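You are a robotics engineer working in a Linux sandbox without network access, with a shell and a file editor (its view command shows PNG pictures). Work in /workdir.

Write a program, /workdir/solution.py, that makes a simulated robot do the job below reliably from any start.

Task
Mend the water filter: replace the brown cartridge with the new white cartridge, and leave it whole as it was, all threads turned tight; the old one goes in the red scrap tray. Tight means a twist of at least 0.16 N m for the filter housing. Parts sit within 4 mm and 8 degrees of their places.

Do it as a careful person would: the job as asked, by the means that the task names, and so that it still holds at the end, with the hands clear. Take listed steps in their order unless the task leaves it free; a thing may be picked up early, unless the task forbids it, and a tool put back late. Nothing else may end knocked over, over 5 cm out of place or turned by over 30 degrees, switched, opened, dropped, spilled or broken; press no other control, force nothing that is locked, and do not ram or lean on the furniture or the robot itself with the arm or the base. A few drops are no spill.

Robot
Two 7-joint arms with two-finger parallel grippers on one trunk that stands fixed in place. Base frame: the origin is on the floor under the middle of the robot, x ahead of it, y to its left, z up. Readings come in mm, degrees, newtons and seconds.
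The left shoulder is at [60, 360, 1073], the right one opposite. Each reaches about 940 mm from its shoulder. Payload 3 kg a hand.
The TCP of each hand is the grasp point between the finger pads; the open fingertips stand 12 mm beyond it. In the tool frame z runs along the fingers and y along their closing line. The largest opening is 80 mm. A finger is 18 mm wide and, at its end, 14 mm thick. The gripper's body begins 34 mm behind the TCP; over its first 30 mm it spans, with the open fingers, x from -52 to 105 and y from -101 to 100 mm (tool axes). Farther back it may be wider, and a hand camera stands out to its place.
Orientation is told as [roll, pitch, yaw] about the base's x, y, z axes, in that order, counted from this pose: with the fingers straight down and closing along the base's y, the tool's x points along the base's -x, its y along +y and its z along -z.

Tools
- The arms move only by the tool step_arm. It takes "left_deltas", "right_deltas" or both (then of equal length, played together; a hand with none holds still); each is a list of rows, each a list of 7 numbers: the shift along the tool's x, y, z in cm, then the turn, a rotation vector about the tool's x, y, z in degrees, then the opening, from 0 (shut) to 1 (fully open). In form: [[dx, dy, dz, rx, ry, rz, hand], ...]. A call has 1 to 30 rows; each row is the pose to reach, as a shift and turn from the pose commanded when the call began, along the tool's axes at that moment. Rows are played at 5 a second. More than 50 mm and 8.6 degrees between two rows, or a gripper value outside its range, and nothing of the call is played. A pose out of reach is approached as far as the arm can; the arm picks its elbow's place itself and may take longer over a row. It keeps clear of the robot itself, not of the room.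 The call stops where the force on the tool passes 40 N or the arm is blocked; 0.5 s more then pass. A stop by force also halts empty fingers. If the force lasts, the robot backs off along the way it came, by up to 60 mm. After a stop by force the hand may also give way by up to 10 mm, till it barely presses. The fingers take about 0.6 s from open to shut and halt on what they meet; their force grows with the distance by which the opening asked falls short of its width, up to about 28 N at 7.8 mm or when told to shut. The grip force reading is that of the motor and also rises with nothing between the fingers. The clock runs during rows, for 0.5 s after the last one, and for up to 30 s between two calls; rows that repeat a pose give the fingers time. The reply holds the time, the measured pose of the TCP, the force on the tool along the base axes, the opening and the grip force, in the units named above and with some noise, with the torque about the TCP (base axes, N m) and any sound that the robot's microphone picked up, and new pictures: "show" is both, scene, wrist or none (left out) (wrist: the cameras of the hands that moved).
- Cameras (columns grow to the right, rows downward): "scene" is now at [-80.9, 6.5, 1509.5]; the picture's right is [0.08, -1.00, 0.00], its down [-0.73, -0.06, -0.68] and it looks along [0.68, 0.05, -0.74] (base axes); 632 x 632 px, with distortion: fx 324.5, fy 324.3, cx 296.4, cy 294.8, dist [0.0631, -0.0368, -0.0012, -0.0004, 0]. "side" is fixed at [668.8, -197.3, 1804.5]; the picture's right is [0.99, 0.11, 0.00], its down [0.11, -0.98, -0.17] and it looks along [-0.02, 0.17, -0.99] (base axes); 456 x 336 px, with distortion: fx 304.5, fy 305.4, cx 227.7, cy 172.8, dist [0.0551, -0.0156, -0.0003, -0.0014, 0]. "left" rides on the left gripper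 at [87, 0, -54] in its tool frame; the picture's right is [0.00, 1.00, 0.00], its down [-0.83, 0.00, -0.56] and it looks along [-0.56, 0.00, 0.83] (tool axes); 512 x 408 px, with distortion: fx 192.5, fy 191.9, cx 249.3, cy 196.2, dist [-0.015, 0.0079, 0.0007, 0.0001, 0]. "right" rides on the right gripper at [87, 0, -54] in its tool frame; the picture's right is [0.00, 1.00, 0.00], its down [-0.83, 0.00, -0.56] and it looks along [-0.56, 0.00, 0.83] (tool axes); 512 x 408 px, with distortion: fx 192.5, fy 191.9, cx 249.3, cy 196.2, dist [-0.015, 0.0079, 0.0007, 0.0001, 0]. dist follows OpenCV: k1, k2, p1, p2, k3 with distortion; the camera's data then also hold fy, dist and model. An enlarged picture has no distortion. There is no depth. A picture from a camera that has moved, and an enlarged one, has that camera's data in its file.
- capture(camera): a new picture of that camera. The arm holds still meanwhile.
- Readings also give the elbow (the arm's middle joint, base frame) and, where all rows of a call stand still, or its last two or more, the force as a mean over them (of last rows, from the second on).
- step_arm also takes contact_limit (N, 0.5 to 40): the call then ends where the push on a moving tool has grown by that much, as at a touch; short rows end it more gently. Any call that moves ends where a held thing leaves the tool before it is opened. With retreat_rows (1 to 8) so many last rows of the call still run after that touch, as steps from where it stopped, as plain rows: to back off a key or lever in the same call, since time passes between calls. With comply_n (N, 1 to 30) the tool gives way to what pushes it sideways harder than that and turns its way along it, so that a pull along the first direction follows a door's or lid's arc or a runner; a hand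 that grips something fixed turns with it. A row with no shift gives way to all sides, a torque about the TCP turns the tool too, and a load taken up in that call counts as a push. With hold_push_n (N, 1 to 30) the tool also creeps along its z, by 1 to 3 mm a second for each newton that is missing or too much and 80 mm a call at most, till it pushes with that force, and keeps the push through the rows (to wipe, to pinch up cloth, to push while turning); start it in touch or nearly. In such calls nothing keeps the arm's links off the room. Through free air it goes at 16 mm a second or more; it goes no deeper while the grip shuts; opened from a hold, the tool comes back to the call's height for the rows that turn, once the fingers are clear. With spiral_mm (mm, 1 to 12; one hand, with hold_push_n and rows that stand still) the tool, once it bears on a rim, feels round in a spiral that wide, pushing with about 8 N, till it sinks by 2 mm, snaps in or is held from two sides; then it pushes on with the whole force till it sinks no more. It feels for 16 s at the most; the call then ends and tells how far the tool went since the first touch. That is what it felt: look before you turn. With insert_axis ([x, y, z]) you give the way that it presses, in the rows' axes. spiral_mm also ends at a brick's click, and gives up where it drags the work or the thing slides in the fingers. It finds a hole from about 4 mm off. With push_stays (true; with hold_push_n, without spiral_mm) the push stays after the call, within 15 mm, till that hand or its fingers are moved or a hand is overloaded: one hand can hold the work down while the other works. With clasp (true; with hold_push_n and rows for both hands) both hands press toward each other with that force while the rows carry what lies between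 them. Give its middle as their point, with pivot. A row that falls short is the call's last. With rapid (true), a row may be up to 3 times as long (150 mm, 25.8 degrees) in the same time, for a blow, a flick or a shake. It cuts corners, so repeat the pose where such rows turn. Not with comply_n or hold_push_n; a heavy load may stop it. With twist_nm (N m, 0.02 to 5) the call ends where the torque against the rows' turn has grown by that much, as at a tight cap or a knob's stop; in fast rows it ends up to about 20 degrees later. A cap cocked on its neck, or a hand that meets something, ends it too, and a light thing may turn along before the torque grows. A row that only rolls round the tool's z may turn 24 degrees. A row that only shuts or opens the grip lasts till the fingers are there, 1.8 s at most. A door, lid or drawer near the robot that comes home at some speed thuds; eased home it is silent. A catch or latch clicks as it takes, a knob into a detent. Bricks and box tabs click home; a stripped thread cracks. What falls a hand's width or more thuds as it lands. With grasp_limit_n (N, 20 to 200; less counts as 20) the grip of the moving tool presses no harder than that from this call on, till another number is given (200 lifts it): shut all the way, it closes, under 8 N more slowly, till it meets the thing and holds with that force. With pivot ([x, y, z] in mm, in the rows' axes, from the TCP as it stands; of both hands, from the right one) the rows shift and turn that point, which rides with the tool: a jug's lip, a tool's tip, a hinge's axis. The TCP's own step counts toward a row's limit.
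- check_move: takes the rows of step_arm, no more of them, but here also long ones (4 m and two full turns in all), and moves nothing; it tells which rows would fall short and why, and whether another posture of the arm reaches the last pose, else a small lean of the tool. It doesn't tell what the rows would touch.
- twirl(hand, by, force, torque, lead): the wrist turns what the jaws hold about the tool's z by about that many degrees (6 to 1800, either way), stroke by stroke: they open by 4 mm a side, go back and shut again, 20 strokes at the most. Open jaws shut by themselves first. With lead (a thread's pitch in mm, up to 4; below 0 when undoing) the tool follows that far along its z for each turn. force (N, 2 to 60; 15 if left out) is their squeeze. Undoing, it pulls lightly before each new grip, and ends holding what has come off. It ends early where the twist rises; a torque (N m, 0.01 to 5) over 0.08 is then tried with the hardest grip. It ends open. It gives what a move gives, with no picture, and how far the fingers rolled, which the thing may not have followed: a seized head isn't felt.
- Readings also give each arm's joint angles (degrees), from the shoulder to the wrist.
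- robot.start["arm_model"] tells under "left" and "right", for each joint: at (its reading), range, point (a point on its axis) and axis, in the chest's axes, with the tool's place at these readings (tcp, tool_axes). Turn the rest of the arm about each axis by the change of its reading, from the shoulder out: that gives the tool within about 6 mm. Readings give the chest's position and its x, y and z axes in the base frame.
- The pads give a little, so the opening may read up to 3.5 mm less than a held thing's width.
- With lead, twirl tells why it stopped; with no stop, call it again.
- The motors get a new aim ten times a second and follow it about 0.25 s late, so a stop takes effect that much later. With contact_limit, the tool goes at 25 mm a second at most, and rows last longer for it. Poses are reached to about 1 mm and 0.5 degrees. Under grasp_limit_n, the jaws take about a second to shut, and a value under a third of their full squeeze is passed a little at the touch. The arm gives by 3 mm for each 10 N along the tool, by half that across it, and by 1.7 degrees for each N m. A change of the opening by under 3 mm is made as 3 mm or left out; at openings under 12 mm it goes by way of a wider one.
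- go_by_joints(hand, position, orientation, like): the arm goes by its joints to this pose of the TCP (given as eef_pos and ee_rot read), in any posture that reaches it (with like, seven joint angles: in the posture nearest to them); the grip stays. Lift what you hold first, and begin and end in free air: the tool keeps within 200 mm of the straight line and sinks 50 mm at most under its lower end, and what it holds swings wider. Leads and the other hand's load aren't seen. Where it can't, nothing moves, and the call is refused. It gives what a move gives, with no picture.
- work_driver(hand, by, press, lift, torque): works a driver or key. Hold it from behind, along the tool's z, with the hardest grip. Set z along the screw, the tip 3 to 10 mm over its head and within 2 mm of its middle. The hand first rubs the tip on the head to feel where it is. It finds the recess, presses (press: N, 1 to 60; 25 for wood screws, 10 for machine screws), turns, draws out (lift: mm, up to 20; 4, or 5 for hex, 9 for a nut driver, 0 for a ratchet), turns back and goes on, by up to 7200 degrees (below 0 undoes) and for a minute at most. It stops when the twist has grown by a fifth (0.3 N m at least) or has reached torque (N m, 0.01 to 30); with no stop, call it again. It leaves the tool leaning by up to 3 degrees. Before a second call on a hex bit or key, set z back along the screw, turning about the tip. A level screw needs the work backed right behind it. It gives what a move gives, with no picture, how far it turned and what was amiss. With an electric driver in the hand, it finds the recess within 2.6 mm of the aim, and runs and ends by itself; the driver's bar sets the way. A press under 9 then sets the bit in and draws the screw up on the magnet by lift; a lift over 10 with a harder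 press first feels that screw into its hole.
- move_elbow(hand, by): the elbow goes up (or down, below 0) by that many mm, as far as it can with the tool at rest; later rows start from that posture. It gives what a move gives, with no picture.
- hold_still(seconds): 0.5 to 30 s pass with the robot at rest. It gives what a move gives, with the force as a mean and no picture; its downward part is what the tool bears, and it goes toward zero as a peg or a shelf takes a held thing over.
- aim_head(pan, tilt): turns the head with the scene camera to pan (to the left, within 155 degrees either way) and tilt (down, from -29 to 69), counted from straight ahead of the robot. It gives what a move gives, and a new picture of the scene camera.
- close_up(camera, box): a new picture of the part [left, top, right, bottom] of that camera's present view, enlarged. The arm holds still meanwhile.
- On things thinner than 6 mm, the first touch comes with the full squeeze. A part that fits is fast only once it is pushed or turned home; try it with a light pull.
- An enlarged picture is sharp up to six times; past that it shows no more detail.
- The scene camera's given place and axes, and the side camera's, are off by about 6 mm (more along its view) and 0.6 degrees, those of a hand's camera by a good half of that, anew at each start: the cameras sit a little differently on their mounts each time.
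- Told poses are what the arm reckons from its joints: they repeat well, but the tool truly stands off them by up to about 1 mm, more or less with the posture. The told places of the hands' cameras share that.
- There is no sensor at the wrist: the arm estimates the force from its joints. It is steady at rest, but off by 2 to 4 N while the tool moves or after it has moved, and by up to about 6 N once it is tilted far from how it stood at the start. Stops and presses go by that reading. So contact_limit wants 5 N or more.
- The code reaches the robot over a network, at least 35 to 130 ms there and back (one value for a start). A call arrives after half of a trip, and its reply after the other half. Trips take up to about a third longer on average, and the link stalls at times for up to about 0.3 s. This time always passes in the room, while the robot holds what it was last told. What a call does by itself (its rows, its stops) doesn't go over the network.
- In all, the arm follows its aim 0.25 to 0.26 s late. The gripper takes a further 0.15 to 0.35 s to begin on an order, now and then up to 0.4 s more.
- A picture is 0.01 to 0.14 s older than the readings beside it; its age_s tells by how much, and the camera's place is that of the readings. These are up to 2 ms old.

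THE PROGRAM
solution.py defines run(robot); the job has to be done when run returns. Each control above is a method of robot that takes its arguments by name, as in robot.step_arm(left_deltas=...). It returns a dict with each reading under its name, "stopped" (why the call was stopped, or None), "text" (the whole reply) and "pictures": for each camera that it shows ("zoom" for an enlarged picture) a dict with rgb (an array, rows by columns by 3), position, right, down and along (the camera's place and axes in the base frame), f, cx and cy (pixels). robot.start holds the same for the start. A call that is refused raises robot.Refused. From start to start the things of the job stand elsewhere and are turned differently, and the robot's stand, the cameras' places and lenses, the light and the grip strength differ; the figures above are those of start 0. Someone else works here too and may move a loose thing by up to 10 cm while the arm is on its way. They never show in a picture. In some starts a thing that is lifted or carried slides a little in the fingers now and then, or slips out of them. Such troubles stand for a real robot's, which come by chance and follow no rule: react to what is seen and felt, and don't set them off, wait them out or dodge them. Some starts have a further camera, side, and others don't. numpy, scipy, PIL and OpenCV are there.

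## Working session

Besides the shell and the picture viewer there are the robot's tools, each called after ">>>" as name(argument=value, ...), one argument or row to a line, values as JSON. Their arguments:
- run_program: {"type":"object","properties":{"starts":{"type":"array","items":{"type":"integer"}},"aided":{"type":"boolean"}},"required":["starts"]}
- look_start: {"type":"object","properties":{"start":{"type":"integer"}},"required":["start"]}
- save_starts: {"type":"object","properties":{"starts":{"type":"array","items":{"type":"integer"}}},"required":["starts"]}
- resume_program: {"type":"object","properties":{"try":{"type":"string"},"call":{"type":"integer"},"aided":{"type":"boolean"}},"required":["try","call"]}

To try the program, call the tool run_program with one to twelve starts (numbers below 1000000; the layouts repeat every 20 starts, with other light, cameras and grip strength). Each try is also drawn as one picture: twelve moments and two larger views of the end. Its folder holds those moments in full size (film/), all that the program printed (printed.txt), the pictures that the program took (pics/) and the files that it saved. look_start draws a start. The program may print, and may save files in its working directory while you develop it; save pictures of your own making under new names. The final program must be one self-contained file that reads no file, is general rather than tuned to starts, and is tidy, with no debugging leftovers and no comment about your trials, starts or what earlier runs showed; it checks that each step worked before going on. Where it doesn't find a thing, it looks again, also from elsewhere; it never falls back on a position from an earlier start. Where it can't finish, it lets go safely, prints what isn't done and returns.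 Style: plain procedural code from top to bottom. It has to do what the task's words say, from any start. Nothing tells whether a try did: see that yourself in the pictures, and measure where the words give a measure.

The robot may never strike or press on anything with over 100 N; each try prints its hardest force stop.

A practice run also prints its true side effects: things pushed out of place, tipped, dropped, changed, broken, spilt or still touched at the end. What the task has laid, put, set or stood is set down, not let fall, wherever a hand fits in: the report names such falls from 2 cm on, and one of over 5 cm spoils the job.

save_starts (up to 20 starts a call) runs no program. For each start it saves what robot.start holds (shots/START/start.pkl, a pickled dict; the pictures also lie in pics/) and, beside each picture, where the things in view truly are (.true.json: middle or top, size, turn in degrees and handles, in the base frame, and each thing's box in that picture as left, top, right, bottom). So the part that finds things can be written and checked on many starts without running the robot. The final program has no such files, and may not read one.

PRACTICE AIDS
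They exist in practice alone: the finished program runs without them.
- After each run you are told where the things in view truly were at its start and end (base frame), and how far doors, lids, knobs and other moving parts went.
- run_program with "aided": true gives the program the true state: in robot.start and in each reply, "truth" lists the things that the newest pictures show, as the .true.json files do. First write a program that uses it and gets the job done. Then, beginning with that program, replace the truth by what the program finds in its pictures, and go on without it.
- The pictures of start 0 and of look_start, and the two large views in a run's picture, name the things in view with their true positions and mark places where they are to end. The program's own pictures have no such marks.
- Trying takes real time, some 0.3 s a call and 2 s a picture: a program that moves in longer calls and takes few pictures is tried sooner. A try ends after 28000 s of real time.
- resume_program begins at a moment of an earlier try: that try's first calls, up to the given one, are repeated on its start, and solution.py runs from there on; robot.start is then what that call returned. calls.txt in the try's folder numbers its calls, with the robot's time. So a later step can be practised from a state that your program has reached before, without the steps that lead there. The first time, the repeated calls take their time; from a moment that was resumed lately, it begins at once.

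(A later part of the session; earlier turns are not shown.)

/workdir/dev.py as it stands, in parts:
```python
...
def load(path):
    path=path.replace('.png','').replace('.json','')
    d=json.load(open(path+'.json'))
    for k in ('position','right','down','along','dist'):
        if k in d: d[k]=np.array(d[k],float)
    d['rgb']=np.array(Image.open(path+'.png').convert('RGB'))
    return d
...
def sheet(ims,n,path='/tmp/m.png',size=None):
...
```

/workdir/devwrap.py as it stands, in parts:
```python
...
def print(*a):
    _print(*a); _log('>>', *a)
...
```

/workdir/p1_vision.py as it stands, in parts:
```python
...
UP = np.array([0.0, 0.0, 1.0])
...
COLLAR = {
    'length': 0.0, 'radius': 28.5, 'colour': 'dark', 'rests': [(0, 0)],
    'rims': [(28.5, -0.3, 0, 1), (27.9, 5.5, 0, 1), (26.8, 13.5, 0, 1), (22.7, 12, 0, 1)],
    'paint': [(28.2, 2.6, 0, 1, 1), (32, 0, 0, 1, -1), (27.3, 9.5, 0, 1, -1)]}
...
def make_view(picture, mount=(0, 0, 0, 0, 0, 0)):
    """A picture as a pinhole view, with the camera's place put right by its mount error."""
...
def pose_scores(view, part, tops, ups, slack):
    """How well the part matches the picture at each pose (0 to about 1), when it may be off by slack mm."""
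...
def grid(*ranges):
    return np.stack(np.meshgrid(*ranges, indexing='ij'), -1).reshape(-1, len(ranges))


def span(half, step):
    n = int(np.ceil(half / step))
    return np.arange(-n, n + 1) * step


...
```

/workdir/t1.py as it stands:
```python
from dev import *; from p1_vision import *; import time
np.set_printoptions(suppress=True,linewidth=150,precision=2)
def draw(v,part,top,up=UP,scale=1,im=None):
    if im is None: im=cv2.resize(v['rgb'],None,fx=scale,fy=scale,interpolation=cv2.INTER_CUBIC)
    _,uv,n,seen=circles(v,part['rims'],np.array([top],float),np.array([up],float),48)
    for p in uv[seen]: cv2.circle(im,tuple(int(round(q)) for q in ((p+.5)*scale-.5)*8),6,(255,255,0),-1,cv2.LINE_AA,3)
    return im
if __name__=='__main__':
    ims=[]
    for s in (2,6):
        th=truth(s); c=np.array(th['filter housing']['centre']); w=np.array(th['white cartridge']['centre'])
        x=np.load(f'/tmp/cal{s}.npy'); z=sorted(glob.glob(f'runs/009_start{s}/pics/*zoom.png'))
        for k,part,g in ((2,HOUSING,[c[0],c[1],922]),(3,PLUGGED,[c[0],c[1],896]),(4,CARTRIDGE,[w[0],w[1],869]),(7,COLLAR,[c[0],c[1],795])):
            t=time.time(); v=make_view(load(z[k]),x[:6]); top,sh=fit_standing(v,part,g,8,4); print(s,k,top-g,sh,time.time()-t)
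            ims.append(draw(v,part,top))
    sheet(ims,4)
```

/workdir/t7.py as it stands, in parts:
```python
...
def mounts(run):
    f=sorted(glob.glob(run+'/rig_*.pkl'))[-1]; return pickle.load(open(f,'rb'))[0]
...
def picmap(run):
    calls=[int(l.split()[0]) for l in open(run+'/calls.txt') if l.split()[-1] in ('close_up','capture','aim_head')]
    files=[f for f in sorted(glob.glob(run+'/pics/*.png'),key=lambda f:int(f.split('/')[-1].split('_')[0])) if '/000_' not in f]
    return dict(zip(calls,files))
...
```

>>> run_program(
  starts=[0,2,4,5,7,8,10,11,12,13,14,15],
  aided=true,
)

```text
start 0: the program ran to its end; ended at 401 s after 288 calls; force stops 0; side effects: none; picture: runs/019_start0/film.png
truly, at the start (base frame, mm): water filter base middle [635.0, -18.0, 815.0], turned -76.0 degrees; white cartridge middle [686.0, 276.0, 811.0], turned -65.0 degrees; cartridge stopper middle [616.0, 23.0, 899.0], turned -76.0 degrees; filter housing middle [616.0, 23.0, 852.0], turned -76.0 degrees; brown cartridge middle [616.0, 23.0, 838.0], turned -76.0 degrees; filter scrap top [674.0, -308.0, 754.0], turned -71.0 degrees; teal tray middle [686.0, 276.0, 756.0], turned -65.0 degrees; red scrap tray middle [674.0, -308.0, 767.0], turned -71.0 degrees
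truly, at the end (base frame, mm): water filter base middle [636.0, -17.0, 815.0], turned -76.0 degrees; white cartridge middle [617.0, 24.0, 838.0], turned -80.0 degrees; cartridge stopper middle [617.0, 24.0, 899.0], turned -60.0 degrees; filter housing middle [616.0, 24.0, 852.0], turned 21.0 degrees; brown cartridge middle [672.0, -309.0, 811.0], turned -76.0 degrees; filter scrap top [675.0, -308.0, 754.0], turned -71.0 degrees
The housing is tight, at a twist of about 0.56 N m.
The filter is mended.

start 2: the program ran to its end; ended at 308 s after 217 calls; force stops 0; side effects: none; picture: runs/019_start2/film.png
truly, at the start (base frame, mm): water filter base middle [676.0, -76.0, 815.0], turned -156.0 degrees; white cartridge middle [696.0, 169.0, 811.0], turned -78.0 degrees; cartridge stopper middle [713.0, -50.0, 899.0], turned -156.0 degrees; filter housing middle [713.0, -50.0, 852.0], turned -156.0 degrees; brown cartridge middle [713.0, -50.0, 838.0], turned -156.0 degrees; filter scrap top [671.0, -323.0, 754.0], turned -66.0 degrees; teal tray middle [696.0, 169.0, 756.0], turned -78.0 degrees; red scrap tray middle [671.0, -323.0, 767.0], turned -66.0 degrees
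truly, at the end (base frame, mm): water filter base middle [676.0, -75.0, 815.0], turned -156.0 degrees; white cartridge middle [569.0, -149.0, 807.0], turned -62.0 degrees; cartridge stopper middle [569.0, -149.0, 868.0], turned -154.0 degrees; filter housing middle [578.0, 31.0, 820.0], turned -64.0 degrees; brown cartridge middle [671.0, -323.0, 811.0], turned -154.0 degrees; filter scrap top [671.0, -323.0, 754.0], turned -66.0 degrees
Could not set the new cartridge on the filter: the left hand does not reach.
Could not set the new cartridge on the filter: the left hand does not reach.
Could not set the new cartridge on the filter: the left hand does not reach.
Could not set the new cartridge on the filter: the left hand does not reach.
Could not set the new cartridge on the filter: the left hand does not reach.
Could not set the new cartridge on the filter: the left hand does not reach.
Could not set the new cartridge on the filter: the left hand does not reach.
Could not set the new cartridge on the filter: the left hand does not reach.
Could not set the new cartridge on the filter: the left hand does not reach.
Could not set the new cartridge on the filter: the left hand does not reach.
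Could not set the new cartridge on the filter: the left hand does not reach.
Could not set the new cartridge on the filter: the left hand does not reach.
Not done: set the new cartridge on the filter; put the housing back; screw the housing tight.

start 4: the program ran to its end; ended at 399 s after 300 calls; force stops 0; side effects: none; picture: runs/019_start4/film.png
truly, at the start (base frame, mm): water filter base middle [545.0, -48.0, 815.0], turned -76.0 degrees; white cartridge middle [578.0, 259.0, 811.0], turned -63.0 degrees; cartridge stopper middle [526.0, -7.0, 899.0], turned -76.0 degrees; filter housing middle [526.0, -7.0, 852.0], turned -76.0 degrees; brown cartridge middle [526.0, -7.0, 838.0], turned -76.0 degrees; filter scrap top [561.0, -287.0, 754.0], turned -82.0 degrees; red scrap tray middle [561.0, -287.0, 767.0], turned -82.0 degrees; water filter leaflet middle [812.0, -187.0, 883.0], turned -86.0 degrees; teal tray middle [578.0, 259.0, 756.0], turned -63.0 degrees
truly, at the end (base frame, mm): water filter base middle [545.0, -47.0, 815.0], turned -75.0 degrees; white cartridge middle [526.0, -5.0, 838.0], turned -62.0 degrees; cartridge stopper middle [526.0, -6.0, 899.0], turned -74.0 degrees; filter housing middle [526.0, -6.0, 852.0], turned 22.0 degrees; brown cartridge middle [561.0, -289.0, 811.0], turned -75.0 degrees; filter scrap top [561.0, -287.0, 754.0], turned -82.0 degrees; teal tray middle [578.0, 259.0, 756.0], turned -63.0 degrees; red scrap tray middle [561.0, -287.0, 767.0], turned -82.0 degrees
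The housing is tight, at a twist of about 0.36 N m.
The filter is mended.

start 5: the program ran to its end; ended at 424 s after 317 calls; force stops 0; side effects: none; picture: runs/019_start5/film.png
truly, at the start (base frame, mm): water filter base middle [669.0, 41.0, 815.0], turned -107.0 degrees; white cartridge middle [683.0, 320.0, 811.0], turned -104.0 degrees; cartridge stopper middle [674.0, 86.0, 899.0], turned -107.0 degrees; filter housing middle [674.0, 86.0, 852.0], turned -107.0 degrees; brown cartridge middle [674.0, 86.0, 838.0], turned -107.0 degrees; filter scrap top [680.0, -213.0, 754.0], turned -99.0 degrees; teal tray middle [683.0, 320.0, 756.0], turned -104.0 degrees; red scrap tray middle [680.0, -213.0, 767.0], turned -99.0 degrees
truly, at the end (base frame, mm): water filter base middle [670.0, 41.0, 815.0], turned -107.0 degrees; white cartridge middle [675.0, 86.0, 838.0], turned -89.0 degrees; cartridge stopper middle [675.0, 86.0, 899.0], turned -122.0 degrees; filter housing middle [675.0, 86.0, 852.0], turned -11.0 degrees; brown cartridge middle [678.0, -212.0, 811.0], turned -107.0 degrees; filter scrap top [680.0, -213.0, 754.0], turned -99.0 degrees
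Could not set the new cartridge on the filter: the new cartridge slipped out.
The housing is tight, at a twist of about 0.51 N m.
The filter is mended.

start 7: the program ran to its end; ended at 384 s after 287 calls; force stops 0; side effects: none; picture: runs/019_start7/film.png
truly, at the start (base frame, mm): water filter base middle [633.0, 103.0, 815.0], turned -74.0 degrees; white cartridge middle [635.0, 354.0, 811.0], turned -74.0 degrees; cartridge stopper middle [612.0, 144.0, 899.0], turned -74.0 degrees; filter housing middle [612.0, 144.0, 852.0], turned -74.0 degrees; brown cartridge middle [612.0, 144.0, 838.0], turned -74.0 degrees; filter scrap top [610.0, -193.0, 754.0], turned -76.0 degrees; water filter leaflet middle [897.0, -104.0, 883.0], turned -81.0 degrees; teal tray middle [635.0, 354.0, 756.0], turned -74.0 degrees; red scrap tray middle [610.0, -193.0, 767.0], turned -76.0 degrees
truly, at the end (base frame, mm): water filter base middle [633.0, 104.0, 815.0], turned -75.0 degrees; white cartridge middle [613.0, 145.0, 838.0], turned -90.0 degrees; cartridge stopper middle [613.0, 145.0, 899.0], turned -77.0 degrees; filter housing middle [613.0, 145.0, 852.0], turned 23.0 degrees; brown cartridge middle [607.0, -195.0, 811.0], turned -74.0 degrees; filter scrap top [610.0, -193.0, 754.0], turned -76.0 degrees; red scrap tray middle [610.0, -193.0, 767.0], turned -76.0 degrees
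The housing is tight, at a twist of about 0.35 N m.
The filter is mended.

start 8: the program ran to its end; ended at 369 s after 288 calls; force stops 0; side effects: none; picture: runs/019_start8/film.png
truly, at the start (base frame, mm): water filter base middle [609.0, 3.0, 815.0], turned -119.0 degrees; white cartridge middle [650.0, 301.0, 811.0], turned -104.0 degrees; cartridge stopper middle [623.0, 46.0, 899.0], turned -119.0 degrees; filter housing middle [623.0, 46.0, 852.0], turned -119.0 degrees; brown cartridge middle [623.0, 46.0, 838.0], turned -119.0 degrees; filter scrap top [591.0, -228.0, 754.0], turned -85.0 degrees; red scrap tray middle [591.0, -228.0, 767.0], turned -85.0 degrees; water filter leaflet middle [904.0, -143.0, 883.0], turned -85.0 degrees; teal tray middle [650.0, 301.0, 756.0], turned -104.0 degrees
truly, at the end (base frame, mm): water filter base middle [609.0, 3.0, 815.0], turned -119.0 degrees; white cartridge middle [624.0, 47.0, 838.0], turned -90.0 degrees; cartridge stopper middle [624.0, 47.0, 899.0], turned -74.0 degrees; filter housing middle [623.0, 46.0, 852.0], turned -23.0 degrees; brown cartridge middle [589.0, -229.0, 811.0], turned -73.0 degrees; filter scrap top [591.0, -228.0, 754.0], turned -85.0 degrees; red scrap tray middle [591.0, -228.0, 767.0], turned -85.0 degrees
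The housing is tight, at a twist of about 0.47 N m.
The filter is mended.

start 10: the program ran to its end; ended at 317 s after 223 calls; force stops 0; side effects: filter spent was dropped, not set down; picture: runs/019_start10/film.png
truly, at the start (base frame, mm): water filter base middle [450.0, -56.0, 815.0], turned -73.0 degrees; white cartridge middle [507.0, 262.0, 811.0], turned -98.0 degrees; cartridge stopper middle [428.0, -16.0, 899.0], turned -73.0 degrees; filter housing middle [428.0, -16.0, 852.0], turned -73.0 degrees; brown cartridge middle [428.0, -16.0, 838.0], turned -73.0 degrees; filter scrap top [462.0, -304.0, 754.0], turned -90.0 degrees; water filter leaflet middle [701.0, -232.0, 883.0], turned -88.0 degrees; red scrap tray middle [462.0, -304.0, 767.0], turned -90.0 degrees; teal tray middle [507.0, 262.0, 756.0], turned -98.0 degrees
truly, at the end (base frame, mm): water filter base middle [450.0, -56.0, 815.0], turned -73.0 degrees; white cartridge middle [507.0, 263.0, 811.0], turned -98.0 degrees; cartridge stopper middle [507.0, 263.0, 872.0], turned -58.0 degrees; filter housing middle [683.0, 162.0, 820.0], turned 23.0 degrees; brown cartridge middle [642.0, 125.0, 771.0], turned 63.0 degrees; filter scrap top [462.0, -304.0, 754.0], turned -90.0 degrees; teal tray middle [507.0, 263.0, 756.0], turned -97.0 degrees; red scrap tray middle [462.0, -304.0, 767.0], turned -90.0 degrees; water filter leaflet middle [701.0, -232.0, 883.0], turned -88.0 degrees
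Could not put the old cartridge in the red tray: INJECTED drop of old cartridge.
Could not put the old cartridge in the red tray: the right hand does not reach.
Could not put the old cartridge in the red tray: the right hand does not reach.
Could not put the old cartridge in the red tray: the right hand does not reach.
Could not put the old cartridge in the red tray: the right hand does not reach.
Could not put the old cartridge in the red tray: the right hand does not reach.
Could not put the old cartridge in the red tray: the right hand does not reach.
Could not put the old cartridge in the red tray: the right hand does not reach.
Could not put the old cartridge in the red tray: the right hand does not reach.
Could not put the old cartridge in the red tray: the right hand does not reach.
Could not put the old cartridge in the red tray: the right hand does not reach.
Could not put the old cartridge in the red tray: the right hand does not reach.
Could not put the old cartridge in the red tray: the right hand does not reach.
Not done: put the old cartridge in the red tray; set the new cartridge on the filter; put the housing back; screw the housing tight.

start 11: the program ran to its end; ended at 355 s after 266 calls; force stops 0; side effects: none; picture: runs/019_start11/film.png
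truly, at the start (base frame, mm): water filter base middle [704.0, -34.0, 815.0], turned -113.0 degrees; white cartridge middle [713.0, 206.0, 811.0], turned -90.0 degrees; cartridge stopper middle [714.0, 10.0, 899.0], turned -113.0 degrees; filter housing middle [714.0, 10.0, 852.0], turned -113.0 degrees; brown cartridge middle [714.0, 10.0, 838.0], turned -113.0 degrees; filter scrap top [702.0, -302.0, 754.0], turned -79.0 degrees; red scrap tray middle [702.0, -302.0, 767.0], turned -79.0 degrees; teal tray middle [713.0, 206.0, 756.0], turned -90.0 degrees
truly, at the end (base frame, mm): water filter base middle [705.0, -34.0, 815.0], turned -113.0 degrees; white cartridge middle [714.0, 11.0, 838.0], turned -90.0 degrees; cartridge stopper middle [715.0, 11.0, 899.0], turned -128.0 degrees; filter housing middle [714.0, 10.0, 852.0], turned -11.0 degrees; brown cartridge middle [699.0, -304.0, 811.0], turned -127.0 degrees; filter scrap top [703.0, -302.0, 754.0], turned -79.0 degrees
Could not put the old cartridge in the red tray: the right hand does not reach.
The housing is tight, at a twist of about 0.38 N m.
The filter is mended.

start 12: the program ran to its end; ended at 380 s after 283 calls; force stops 0; side effects: none; picture: runs/019_start12/film.png
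truly, at the start (base frame, mm): water filter base middle [564.0, 12.0, 815.0], turned -100.0 degrees; white cartridge middle [618.0, 296.0, 811.0], turned -122.0 degrees; cartridge stopper middle [563.0, 57.0, 899.0], turned -100.0 degrees; filter housing middle [563.0, 57.0, 852.0], turned -100.0 degrees; brown cartridge middle [563.0, 57.0, 838.0], turned -100.0 degrees; filter scrap top [563.0, -234.0, 754.0], turned -74.0 degrees; water filter leaflet middle [788.0, -171.0, 883.0], turned -86.0 degrees; teal tray middle [618.0, 296.0, 756.0], turned -122.0 degrees; red scrap tray middle [563.0, -234.0, 767.0], turned -74.0 degrees
truly, at the end (base frame, mm): water filter base middle [563.0, 12.0, 815.0], turned -100.0 degrees; white cartridge middle [563.0, 57.0, 838.0], turned -93.0 degrees; cartridge stopper middle [563.0, 57.0, 899.0], turned -86.0 degrees; filter housing middle [563.0, 58.0, 852.0], turned 116.0 degrees; brown cartridge middle [564.0, -234.0, 811.0], turned -129.0 degrees; filter scrap top [564.0, -234.0, 754.0], turned -74.0 degrees; red scrap tray middle [564.0, -234.0, 767.0], turned -74.0 degrees; teal tray middle [618.0, 296.0, 756.0], turned -122.0 degrees
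Could not put the housing back: INJECTED drop of housing.
The housing is tight, at a twist of about 0.49 N m.
The filter is mended.

start 13: the program ran to its end; ended at 308 s after 215 calls; force stops 6, the hardest at 42 N; side effects: none; picture: runs/019_start13/film.png
truly, at the start (base frame, mm): water filter base middle [641.0, 48.0, 815.0], turned -90.0 degrees; white cartridge middle [722.0, 331.0, 811.0], turned -69.0 degrees; cartridge stopper middle [632.0, 93.0, 899.0], turned -90.0 degrees; filter housing middle [632.0, 93.0, 852.0], turned -90.0 degrees; brown cartridge middle [632.0, 93.0, 838.0], turned -90.0 degrees; filter scrap top [652.0, -182.0, 754.0], turned -91.0 degrees; red scrap tray middle [652.0, -182.0, 767.0], turned -91.0 degrees; teal tray middle [722.0, 331.0, 756.0], turned -69.0 degrees
truly, at the end (base frame, mm): water filter base middle [641.0, 48.0, 815.0], turned -90.0 degrees; white cartridge middle [633.0, 93.0, 838.0], turned -55.0 degrees; cartridge stopper middle [632.0, 93.0, 899.0], turned -59.0 degrees; filter housing middle [637.0, 478.0, 780.0], turned -69.0 degrees; brown cartridge middle [649.0, -183.0, 811.0], turned -60.0 degrees; filter scrap top [652.0, -182.0, 754.0], turned -91.0 degrees
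Could not put the housing back: INJECTED drop of housing.
Could not put the housing back: the left hand met something.
Could not put the housing back: the left hand does not reach.
Could not put the housing back: the left hand met something.
Could not put the housing back: the left hand does not reach.
Could not put the housing back: the left hand does not reach.
Could not put the housing back: the left hand met something.
Could not put the housing back: the left hand met something.
Could not put the housing back: the left hand does not reach.
Could not put the housing back: the left hand does not reach.
Could not put the housing back: the left hand met something.
Not done: put the housing back; screw the housing tight.

start 14: the program ran to its end; ended at 270 s after 159 calls; force stops 0; side effects: filter housing on the floor; picture: runs/019_start14/film.png
truly, at the start (base frame, mm): water filter base middle [731.0, 12.0, 815.0], turned -78.0 degrees; white cartridge middle [757.0, 330.0, 811.0], turned -87.0 degrees; cartridge stopper middle [713.0, 54.0, 899.0], turned -78.0 degrees; filter housing middle [713.0, 54.0, 852.0], turned -78.0 degrees; brown cartridge middle [713.0, 54.0, 838.0], turned -78.0 degrees; filter scrap top [705.0, -242.0, 754.0], turned -69.0 degrees; red scrap tray middle [705.0, -242.0, 767.0], turned -69.0 degrees; teal tray middle [757.0, 330.0, 756.0], turned -87.0 degrees
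truly, at the end (base frame, mm): water filter base middle [731.0, 12.0, 815.0], turned -78.0 degrees; white cartridge middle [757.0, 330.0, 811.0], turned -87.0 degrees; cartridge stopper middle [714.0, 54.0, 899.0], turned -78.0 degrees; filter housing middle [469.0, 176.0, 30.0], turned -78.0 degrees; brown cartridge middle [714.0, 54.0, 838.0], turned -78.0 degrees; filter scrap top [705.0, -242.0, 754.0], turned -69.0 degrees
Could not take the housing off: INJECTED drop of housing1.
Could not take the housing off: the housing is not to be found.
Could not take the housing off: the housing is not to be found.
Could not take the housing off: the housing is not to be found.
Could not take the housing off: the left hand met something.
Could not take the housing off: the left hand met something.
Could not take the housing off: the left hand met something.
Could not take the housing off: the left hand met something.
Could not take the housing off: the left hand met something.
Could not take the housing off: the left hand met something.
Could not take the housing off: the left hand met something.
Could not take the housing off: the left hand met something.
Could not take the housing off: the left hand met something.
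Could not take the housing off: the left hand met something.
Could not take the housing off: the left hand met something.
Could not take the hands clear: the left hand met something.
Not done: take the housing off; move the stopper to the new cartridge; put the old cartridge in the red tray; set the new cartridge on the filter; put the housing back; screw the housing tight; take the hands clear.

start 15: the program ran to its end; ended at 404 s after 260 calls; force stops 0; side effects: none; picture: runs/019_start15/film.png
truly, at the start (base frame, mm): water filter base middle [568.0, 51.0, 815.0], turned -58.0 degrees; white cartridge middle [615.0, 300.0, 811.0], turned -108.0 degrees; cartridge stopper middle [537.0, 85.0, 899.0], turned -58.0 degrees; filter housing middle [537.0, 85.0, 852.0], turned -58.0 degrees; brown cartridge middle [537.0, 85.0, 838.0], turned -58.0 degrees; filter scrap top [617.0, -221.0, 754.0], turned -70.0 degrees; water filter leaflet middle [821.0, -179.0, 883.0], turned -88.0 degrees; red scrap tray middle [617.0, -221.0, 767.0], turned -70.0 degrees; teal tray middle [615.0, 300.0, 756.0], turned -108.0 degrees
truly, at the end (base frame, mm): water filter base middle [568.0, 52.0, 815.0], turned -58.0 degrees; white cartridge middle [537.0, 85.0, 838.0], turned 0.0 degrees; cartridge stopper middle [442.0, 171.0, 765.0], turned -86.0 degrees; filter housing middle [795.0, 265.0, 820.0], turned 40.0 degrees; brown cartridge middle [616.0, -223.0, 811.0], turned -59.0 degrees; filter scrap top [618.0, -221.0, 754.0], turned -70.0 degrees; red scrap tray middle [618.0, -221.0, 767.0], turned -70.0 degrees; teal tray middle [615.0, 300.0, 756.0], turned -108.0 degrees
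Could not set the new cartridge on the filter: INJECTED drop of new cartridge.
Could not move the stopper to the new cartridge: the stopper is not in the new cartridge.
Could not move the stopper to the new cartridge: the stopper is not in the new cartridge.
Could not move the stopper to the new cartridge: the stopper is not in the new cartridge.
Could not move the stopper to the new cartridge: the stopper is not in the new cartridge.
Could not move the stopper to the new cartridge: the stopper is not in the new cartridge.
Could not move the stopper to the new cartridge: the stopper is not in the new cartridge.
Could not move the stopper to the new cartridge: the stopper is not in the new cartridge.
Could not move the stopper to the new cartridge: the stopper is not in the new cartridge.
Could not move the stopper to the new cartridge: the stopper is not in the new cartridge.
Could not move the stopper to the new cartridge: the stopper is not in the new cartridge.
Not done: move the stopper to the new cartridge; put the housing back; screw the housing tight.
```

```bash
cd /workdir; grep -A14 "== set the new" runs/019_start2/log.txt | head -30 | cut -c1-170; echo ......; grep -E "SHIFT|anyhow" runs/019_start{0,4,5,7,8}/log.txt | cut -c14-150; echo ....; grep -A45 "INJECTED" runs/019_start14/log.txt | cut -c1-190
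```

```text
[156] == set the new cartridge on the filter 235.7 wall 327
[156] >> SHIFT new cartridge [ 88.5 -45.6   0. ]
[158]   stand CARTRIDGE [768.1 139.8 867.1] d [-15.1  15.6  -3. ] share 0.09 score 0.02 err [ 72.1 -29.2]
[158]     free CARTRIDGE [765.5 155.8 865.3] lean 16 share 0.12
[158]   stand PLUGGED [766.6 139.  870.2] d [-16.6  14.8   0. ] share 0.09 score 0.02 err [ 70.6 -30. ]
[158]     free PLUGGED [761.5 155.1 874.4] lean 15 share 0.10
[158]   measure False PLUGGED [783.2 124.2 870.1] lean 0 err [ 87.2 -44.8]
[160]   anyhow PLUGGED [693.2 169.2 867. ] [0. 0. 1.] 0.68
[162]   stand CARTRIDGE [695.6 170.1 868.6] d [2.4 0.9 1.6] share 0.59 score 0.32 err [-0.4  1.1]
[162]     free CARTRIDGE [696.  170.  868.1] lean 1 share 0.64
[162]   stand PLUGGED [694.6 170.2 870. ] d [1.5 1.  3. ] share 0.69 score 0.57 err [-1.4  1.2]
[162]   measure True PLUGGED [694.6 170.2 870. ] lean 0 err [-1.4  1.2]
[168]   grip new cartridge 254.5 40.9 [695.4, 170.5, 858.0] [2.2, 0.5, -0.5]
[170]     free PLUGGED [695.7 171.4 946.4] lean 1 share 0.72
[170]   hold PLUGGED top [ -0.3   0.5 -10.6] tilt [0.2 0.8] share 0.72 midz 888.9 true [([696.0, 170.0, 890.0], 0)]
--
[182] == set the new cartridge on the filter 272.3 wall 392
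[184]   hold PLUGGED top [ -0.3   0.6 -10.7] tilt [0.2 0.8] share 0.71 midz 1103.1 true [([432.0, 307.0, 1103.0], 1)]
[184] >> Could not set the new cartridge on the filter: the left hand does not reach.
[184] == set the new cartridge on the filter 273.9 wall 396
[186]   hold PLUGGED top [ -0.4   0.7 -10.7] tilt [0.1 0.8] share 0.70 midz 1102.9 true [([432.0, 307.0, 1103.0], 1)]
[186] >> Could not set the new cartridge on the filter: the left hand does not reach.
[186] == set the new cartridge on the filter 275.1 wall 399
[188]   hold PLUGGED top [ -0.4   0.6 -10.7] tilt [0.  0.8] share 0.72 midz 1102.9 true [([432.0, 307.0, 1103.0], 1)]
[188] >> Could not set the new cartridge on the filter: the left hand does not reach.
[188] == set the new cartridge on the filter 276.4 wall 402
[190]   hold PLUGGED top [ -0.4   0.7 -10.7] tilt [0.1 0.8] share 0.71 midz 1102.9 true [([432.0, 307.0, 1103.0], 1)]
[190] >> Could not set the new cartridge on the filter: the left hand does not reach.
[190] == set the new cartridge on the filter 277.6 wall 405
[192]   hold PLUGGED top [ -0.4   0.5 -10.7] tilt [-0.3  0.8] share 0.69 midz 1103.8 true [([432.0, 307.0, 1104.0], 1)]
......
t0/log.txt:[13] >> SHIFT housing [-4.5 18.1  0. ]
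t0/log.txt:[92] >> SHIFT new cartridge [ 23.1 -89.4   0. ]
t0/log.txt:[97]   anyhow CARTRIDGE [683.9 276.2 867. ] [0. 0. 1.] 0.72
t0/log.txt:[108] >> SHIFT old cartridge [36.2 91.5  0. ]
t0/log.txt:[112]   anyhow CARTRIDGE [615.5  20.2 896. ] [0. 0. 1.] 0.74
t0/log.txt:[147] >> SHIFT new cartridge [-44.3 -46.7   0. ]
t0/log.txt:[151]   anyhow PLUGGED [684.6 273.9 867. ] [0. 0. 1.] 0.49
t0/log.txt:[163] >> SHIFT collar [-97.2 -21.9   0. ]
t0/log.txt:[167]   anyhow COLLAR [614.8  22.8 781. ] [0. 0. 1.] 0.43
t0/log.txt:[181] >> SHIFT housing [  7.5 -56.5   0. ]
t0/log.txt:[186]   anyhow HOUSING [582.9 406.7 893. ] [0. 0. 1.] 0.64
t4/log.txt:[13] >> SHIFT housing [ 5.4 25.1  0. ]
t4/log.txt:[88] >> SHIFT old cartridge [  1.9 -77.5   0. ]
t4/log.txt:[93]   anyhow PLUGGED [527.5  -4.  896. ] [0. 0. 1.] 0.52
t4/log.txt:[101] >> SHIFT new cartridge [-52.2 -67.2   0. ]
t4/log.txt:[106]   anyhow CARTRIDGE [578.7 261.8 867. ] [0. 0. 1.] 0.67
t4/log.txt:[117] >> SHIFT old cartridge [-77.  -18.9   0. ]
t4/log.txt:[121]   anyhow CARTRIDGE [546.8  -4.1 867. ] [0. 0. 1.] 0.59
t4/log.txt:[126]   anyhow CARTRIDGE [526.8  -4.1 896. ] [0. 0. 1.] 0.69
t4/log.txt:[169] >> SHIFT collar [-45.9   4.6   0. ]
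t4/log.txt:[173]   anyhow COLLAR [526.7  -4.4 781. ] [0. 0. 1.] 0.35
t4/log.txt:[188] >> SHIFT housing [ 18.7 -59.7   0. ]
t4/log.txt:[192]   anyhow HOUSING [743.8 172.6 893. ] [0. 0. 1.] 0.70
t4/log.txt:[200] >> SHIFT collar [-7.4 74.   0. ]
t4/log.txt:[205]   anyhow COLLAR [522.9  -6.3 781. ] [0. 0. 1.] 0.34
t4/log.txt:[214] >> SHIFT housing [ 56.6 -10.2   0. ]
t4/log.txt:[219]   anyhow HOUSING [527.   -5.7 922. ] [0. 0. 1.] 0.70
t5/log.txt:[3] >> SHIFT housing [23.2 -1.2  0. ]
t5/log.txt:[7]   anyhow HOUSING [671.4  88.6 922. ] [0. 0. 1.] 0.65
t5/log.txt:[15] >> SHIFT housing [-25.9  19.7   0. ]
t5/log.txt:[104] >> SHIFT new cartridge [-29.9 -25.4   0. ]
t5/log.txt:[109]   anyhow CARTRIDGE [686.4 321.5 867. ] [0. 0. 1.] 0.68
t5/log.txt:[122] >> SHIFT old cartridge [ -3.3 -31.7   0. ]
t5/log.txt:[126]   anyhow CARTRIDGE [675.4  84.1 896. ] [0. 0. 1.] 0.70
t5/log.txt:[158] >> SHIFT new cartridge [-26.8  52.2   0. ]
t5/log.txt:[162]   anyhow PLUGGED [685.8 318.4 867. ] [0. 0. 1.] 0.61
t5/log.txt:[177]   anyhow PLUGGED [683.1 321.3 867. ] [0. 0. 1.] 0.52
t5/log.txt:[187] >> SHIFT collar [-66.1   2.3   0. ]
t5/log.txt:[193]   anyhow COLLAR [675.3  87.1 781. ] [0. 0. 1.] 0.23
t5/log.txt:[195]   anyhow COLLAR [675.3  87.1 781. ] [0. 0. 1.] 0.41
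t5/log.txt:[230] >> SHIFT housing [ 15.2 -44.8   0. ]
t5/log.txt:[235]   anyhow HOUSING [680.1  87.4 922. ] [0. 0. 1.] 0.50
t7/log.txt:[3] >> SHIFT housing [-57.2   8.1   0. ]
t7/log.txt:[7]   anyhow HOUSING [620.  146.3 922. ] [0. 0. 1.] 0.38
t7/log.txt:[80] >> SHIFT old cartridge [44.6 23.3  0. ]
t7/log.txt:[84]   anyhow PLUGGED [612.4 141.3 896. ] [0. 0. 1.] 0.49
t7/log.txt:[108] >> SHIFT old cartridge [ 14.  -31.5   0. ]
t7/log.txt:[112]   anyhow CARTRIDGE [605.1 146.2 896. ] [0. 0. 1.] 0.71
t7/log.txt:[145] >> SHIFT new cartridge [23.3  6.2  0. ]
t7/log.txt:[163]   anyhow COLLAR [612.4 141.3 781. ] [0. 0. 1.] 0.41
t7/log.txt:[187] >> SHIFT collar [-9.3 21.6  0. ]
t7/log.txt:[192]   anyhow COLLAR [613.6 144.7 781. ] [0. 0. 1.] 0.42
t8/log.txt:[13] >> SHIFT housing [33.1 30.2  0. ]
t8/log.txt:[17]   anyhow HOUSING [621.5  46.8 922. ] [0. 0. 1.] 0.59
t8/log.txt:[88] >> SHIFT old cartridge [49.3 25.5  0. ]
t8/log.txt:[92]   anyhow PLUGGED [622.5  46.9 896. ] [0. 0. 1.] 0.65
t8/log.txt:[118] >> SHIFT old cartridge [-44.4 -40.8   0. ]
t8/log.txt:[122]   anyhow CARTRIDGE [623.3  42.1 896. ] [0. 0. 1.] 0.66
t8/log.txt:[156] >> SHIFT new cartridge [-21.4  13.6   0. ]
t8/log.txt:[172]   anyhow COLLAR [622.5  46.9 781. ] [0. 0. 1.] 0.47
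t8/log.txt:[184] >> SHIFT housing [-19.1  28.    0. ]
....
[78] >> Could not take the housing off: INJECTED drop of housing1.
[78] == take the housing off 116.1 wall 160
[81]   anyhow HOUSING [788.5 355.5 809.6] [ 1.   0.2 -0. ] 0.20
[83]   anyhow HOUSING [793.5 330.5 780.6] [ 1.   0.2 -0. ] 0.22
[85]   anyhow HOUSING [862.6 369.4 780.6] [-0.8 -0.6 -0. ] 0.16
[87]   anyhow HOUSING [788.5 355.5 809.6] [ 1.   0.2 -0. ] 0.19
[87] >> Could not take the housing off: the housing is not to be found.
[87] == take the housing off 131.1 wall 178
[89]   anyhow HOUSING [800.1  15.8 780.6] [ 1.  0. -0.] 0.20
[91]   anyhow HOUSING [793.5 330.5 780.6] [ 1.   0.2 -0. ] 0.21
[93]   anyhow HOUSING [865.7 371.1 780.6] [-1.  -0.2 -0. ] 0.17
[95]   anyhow HOUSING [800.1  15.8 780.6] [ 1.  0. -0.] 0.20
[95] >> Could not take the housing off: the housing is not to be found.
[95] == take the housing off 144.6 wall 193
[97]   anyhow HOUSING [800.1  15.8 780.6] [ 1.  0. -0.] 0.20
[99]   anyhow HOUSING [793.5 330.5 780.6] [ 1.   0.2 -0. ] 0.22
[101]   anyhow HOUSING [865.7 371.1 780.6] [-1.  -0.2 -0. ] 0.16
[103]   anyhow HOUSING [800.1  15.8 780.6] [ 1.  0. -0.] 0.20
[103] >> Could not take the housing off: the housing is not to be found.
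[103] == take the housing off 158.9 wall 215
[105]   anyhow HOUSING [788.5 355.5 809.6] [ 1.   0.2 -0. ] 0.20
[107]   anyhow HOUSING [793.5 330.5 780.6] [ 1.   0.2 -0. ] 0.21
[108]   stop 167.2 stopped in row 11 (left hand): the arm was blocked (forearm on something outside
[108] >> Could not take the housing off: the left hand met something.
[108] == take the housing off 167.2 wall 223
[110]   anyhow HOUSING [800.1  15.8 780.6] [ 1.  0. -0.] 0.20
[112]   anyhow HOUSING [793.5 330.5 780.6] [ 1.   0.2 -0. ] 0.21
[113]   stop 176.8 stopped in row 12 (left hand): the arm was blocked; the commanded pose is now th
[113] >> Could not take the housing off: the left hand met something.
[113] == take the housing off 176.8 wall 232
[115]   anyhow HOUSING [800.1  15.8 780.6] [ 1.  0. -0.] 0.20
[117]   anyhow HOUSING [793.5 330.5 780.6] [ 1.   0.2 -0. ] 0.22
[118]   stop 186.6 stopped in row 12 (left hand): the arm was blocked (forearm on something outside
[118] >> Could not take the housing off: the left hand met something.
[118] == take the housing off 186.6 wall 242
[120]   anyhow HOUSING [788.5 355.5 809.6] [ 1.   0.2 -0. ] 0.21
[122]   anyhow HOUSING [793.5 330.5 780.6] [ 1.   0.2 -0. ] 0.21
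[123]   stop 196.3 stopped in row 12 (left hand): the arm was blocked; the commanded pose is now th
[123] >> Could not take the housing off: the left hand met something.
[123] == take the housing off 196.3 wall 252
[125]   anyhow HOUSING [800.1  15.8 780.6] [ 1.  0. -0.] 0.19
[127]   anyhow HOUSING [793.5 330.5 780.6] [ 1.   0.2 -0. ] 0.21
[128]   stop 205.9 stopped in row 12 (left hand): the arm was blocked (forearm on something outside
[128] >> Could not take the housing off: the left hand met something.
[128] == take the housing off 205.9 wall 262
[130]   anyhow HOUSING [800.1  15.8 780.6] [ 1.  0. -0.] 0.20
```

```bash
cd /workdir && sed -n '/^\[170\]   hold/,/^\[184\]/p' runs/019_start2/log.txt | cut -c1-170; grep "stop " runs/019_start14/log.txt | head -3; grep -h "stop " runs/01[469]_*/log.txt | grep -v "push\|left the tool" | cut -c1-140 | grep blocked | wc -l; sed -n '/INJECTED/,$p' runs/019_start13/log.txt | head -40 | cut -c1-170
```

```text
[170]   hold PLUGGED top [ -0.3   0.5 -10.6] tilt [0.2 0.8] share 0.72 midz 888.9 true [([696.0, 170.0, 890.0], 0)]
[172]   stand COLLAR [651.   33.7 781. ] d [-16.1  16.1   0. ] share 0.00 score 0.02 err [-16.   17.7]
[172]   measure False COLLAR [667.1  17.6 781. ] lean 0 err [0.1 1.6]
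[174]   anyhow COLLAR [632.1  97.6 781. ] [0. 0. 1.] 0.28
[177]   stand COLLAR [623.9 104.  781. ] d [-8.2  6.4  0. ] share 0.33 score 0.11 err [-8.1  6. ]
[177]   measure False COLLAR [632.1  97.6 781. ] lean 0 err [ 0.1 -0.4]
[180]   anyhow COLLAR [587.1  42.6 781. ] [0. 0. 1.] 0.25
[182]   anyhow COLLAR [ 607.1 -272.4  781. ] [0. 0. 1.] 0.30
[182] >> Could not set the new cartridge on the filter: the left hand does not reach.
[182] == set the new cartridge on the filter 272.3 wall 392
[184]   hold PLUGGED top [ -0.3   0.6 -10.7] tilt [0.2 0.8] share 0.71 midz 1103.1 true [([432.0, 307.0, 1103.0], 1)]
[108]   stop 167.2 stopped in row 11 (left hand): the arm was blocked (forearm on something outside
[113]   stop 176.8 stopped in row 12 (left hand): the arm was blocked; the commanded pose is now th
[118]   stop 186.6 stopped in row 12 (left hand): the arm was blocked (forearm on something outside
12
[172] >> Could not put the housing back: INJECTED drop of housing.
[172] == put the housing back 245.4 wall 337
[175]   anyhow HOUSING [700.1 508.9 780.6] [ 0.9  0.4 -0. ] 0.63
[176]   stop 250.9 stopped in row 6 (left hand): the force on the tool passed its limit at 40 N (th
[176] >> Could not put the housing back: the left hand met something.
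[176] == put the housing back 250.9 wall 342
[178]   anyhow HOUSING [699.5 512.5 780.6] [ 0.9  0.4 -0. ] 0.55
[181] >> Could not put the housing back: the left hand does not reach.
[181] == put the housing back 257.4 wall 349
[183]   anyhow HOUSING [698.9 511.2 780.6] [ 0.9  0.4 -0. ] 0.53
[184]   stop 262.4 stopped in row 6 (left hand): the force on the tool passed its limit at 42 N (th
[184] >> Could not put the housing back: the left hand met something.
[184] == put the housing back 262.4 wall 356
[186]   anyhow HOUSING [703.3 504.9 780.6] [ 0.9  0.4 -0. ] 0.50
[189] >> Could not put the housing back: the left hand does not reach.
[189] == put the housing back 268.9 wall 362
[191]   anyhow HOUSING [702.7 508.6 780.6] [ 0.9  0.4 -0. ] 0.56
[194] >> Could not put the housing back: the left hand does not reach.
[194] == put the housing back 275.7 wall 369
[196]   anyhow HOUSING [702.1 507.2 780.6] [ 0.9  0.4 -0. ] 0.62
[197]   stop 280.6 stopped in row 6 (left hand): the force on the tool passed its limit at 40 N (th
[197] >> Could not put the housing back: the left hand met something.
[197] == put the housing back 280.6 wall 374
[199]   anyhow HOUSING [701.5 505.9 780.6] [ 0.9  0.4 -0. ] 0.55
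[200]   stop 285.1 stopped in row 6 (left hand): the force on the tool passed its limit at 40 N (th
[200] >> Could not put the housing back: the left hand met something.
[200] == put the housing back 285.1 wall 378
[202]   anyhow HOUSING [700.9 509.6 780.6] [ 0.9  0.4 -0. ] 0.63
[205] >> Could not put the housing back: the left hand does not reach.
[205] == put the housing back 291.9 wall 385
[207]   anyhow HOUSING [700.3 508.2 780.6] [ 0.9  0.4 -0. ] 0.55
[210] >> Could not put the housing back: the left hand does not reach.
[210] == put the housing back 298.5 wall 391
[212]   anyhow HOUSING [699.7 511.9 780.6] [ 0.9  0.4 -0. ] 0.57
[213]   stop 303.5 stopped in row 6 (left hand): the force on the tool passed its limit at 40 N (th
[213] >> Could not put the housing back: the left hand met something.
[213] == take the hands clear 303.5 wall 397
[215] >> Not done: put the housing back; screw the housing tight.
```

View /workdir/runs/019_start14/film.png

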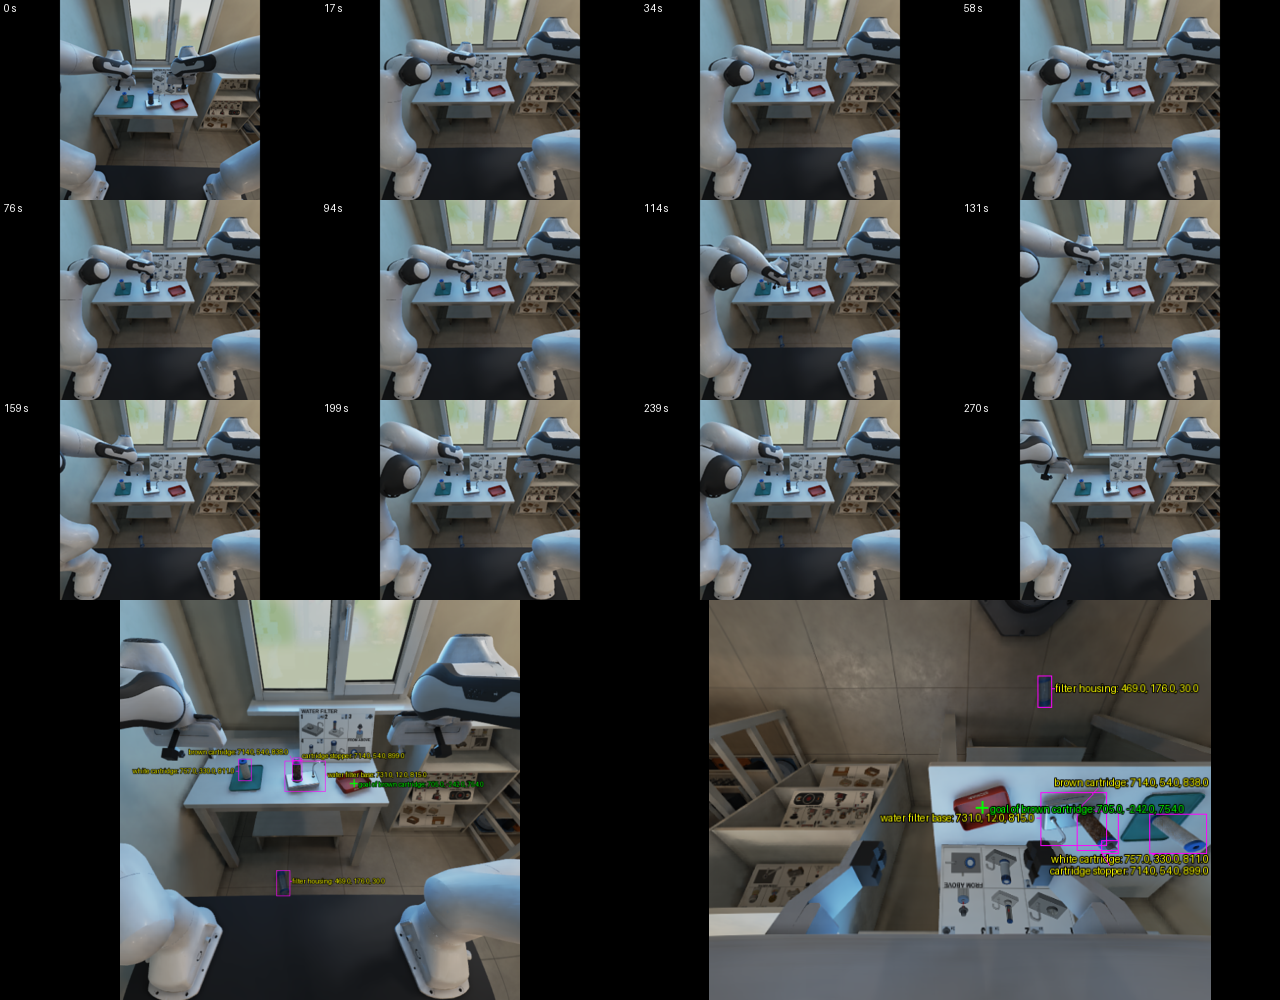

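```bash
cd /workdir && cat > t17.py <<'EOF'
from t7 import *
run='runs/019_start2'; pm=picmap(run); rig=mounts(run)
ims=[]
for n,cam in ((174,'left'),(180,'scene'),(182,'left')):
    v=make_view(load(pm[n]),rig['mount'][cam]); t=np.array([713.,-50,781])
    tops=t+grid(span(5,1),span(5,1),[0]); s=pose_scores(v,COLLAR,tops,np.tile(UP,(len(tops),1)),5); print(n,s.max())
    ims.append(draw(v,COLLAR,t,UP,scale=1))
sheet(ims,3)
EOF
python t17.py; grep -c . runs/019_start2/calls.txt; sed -n 170,183p runs/019_start2/calls.txt | tr '\n' ';'
```

```text
174 0.351131065305929
180 0.024897370201174752
182 0.04761717097330058
217
170 256.4 s close_up;171 259.4 s step_arm;172 259.5 s close_up;173 260.6 s step_arm;174 260.7 s close_up;175 262.8 s step_arm;176 264.4 s step_arm;177 264.5 s close_up;178 265.4 s step_arm;179 268.4 s step_arm;180 268.5 s close_up;181 272.3 s step_arm;182 272.4 s close_up;183 273.9 s step_arm;
```

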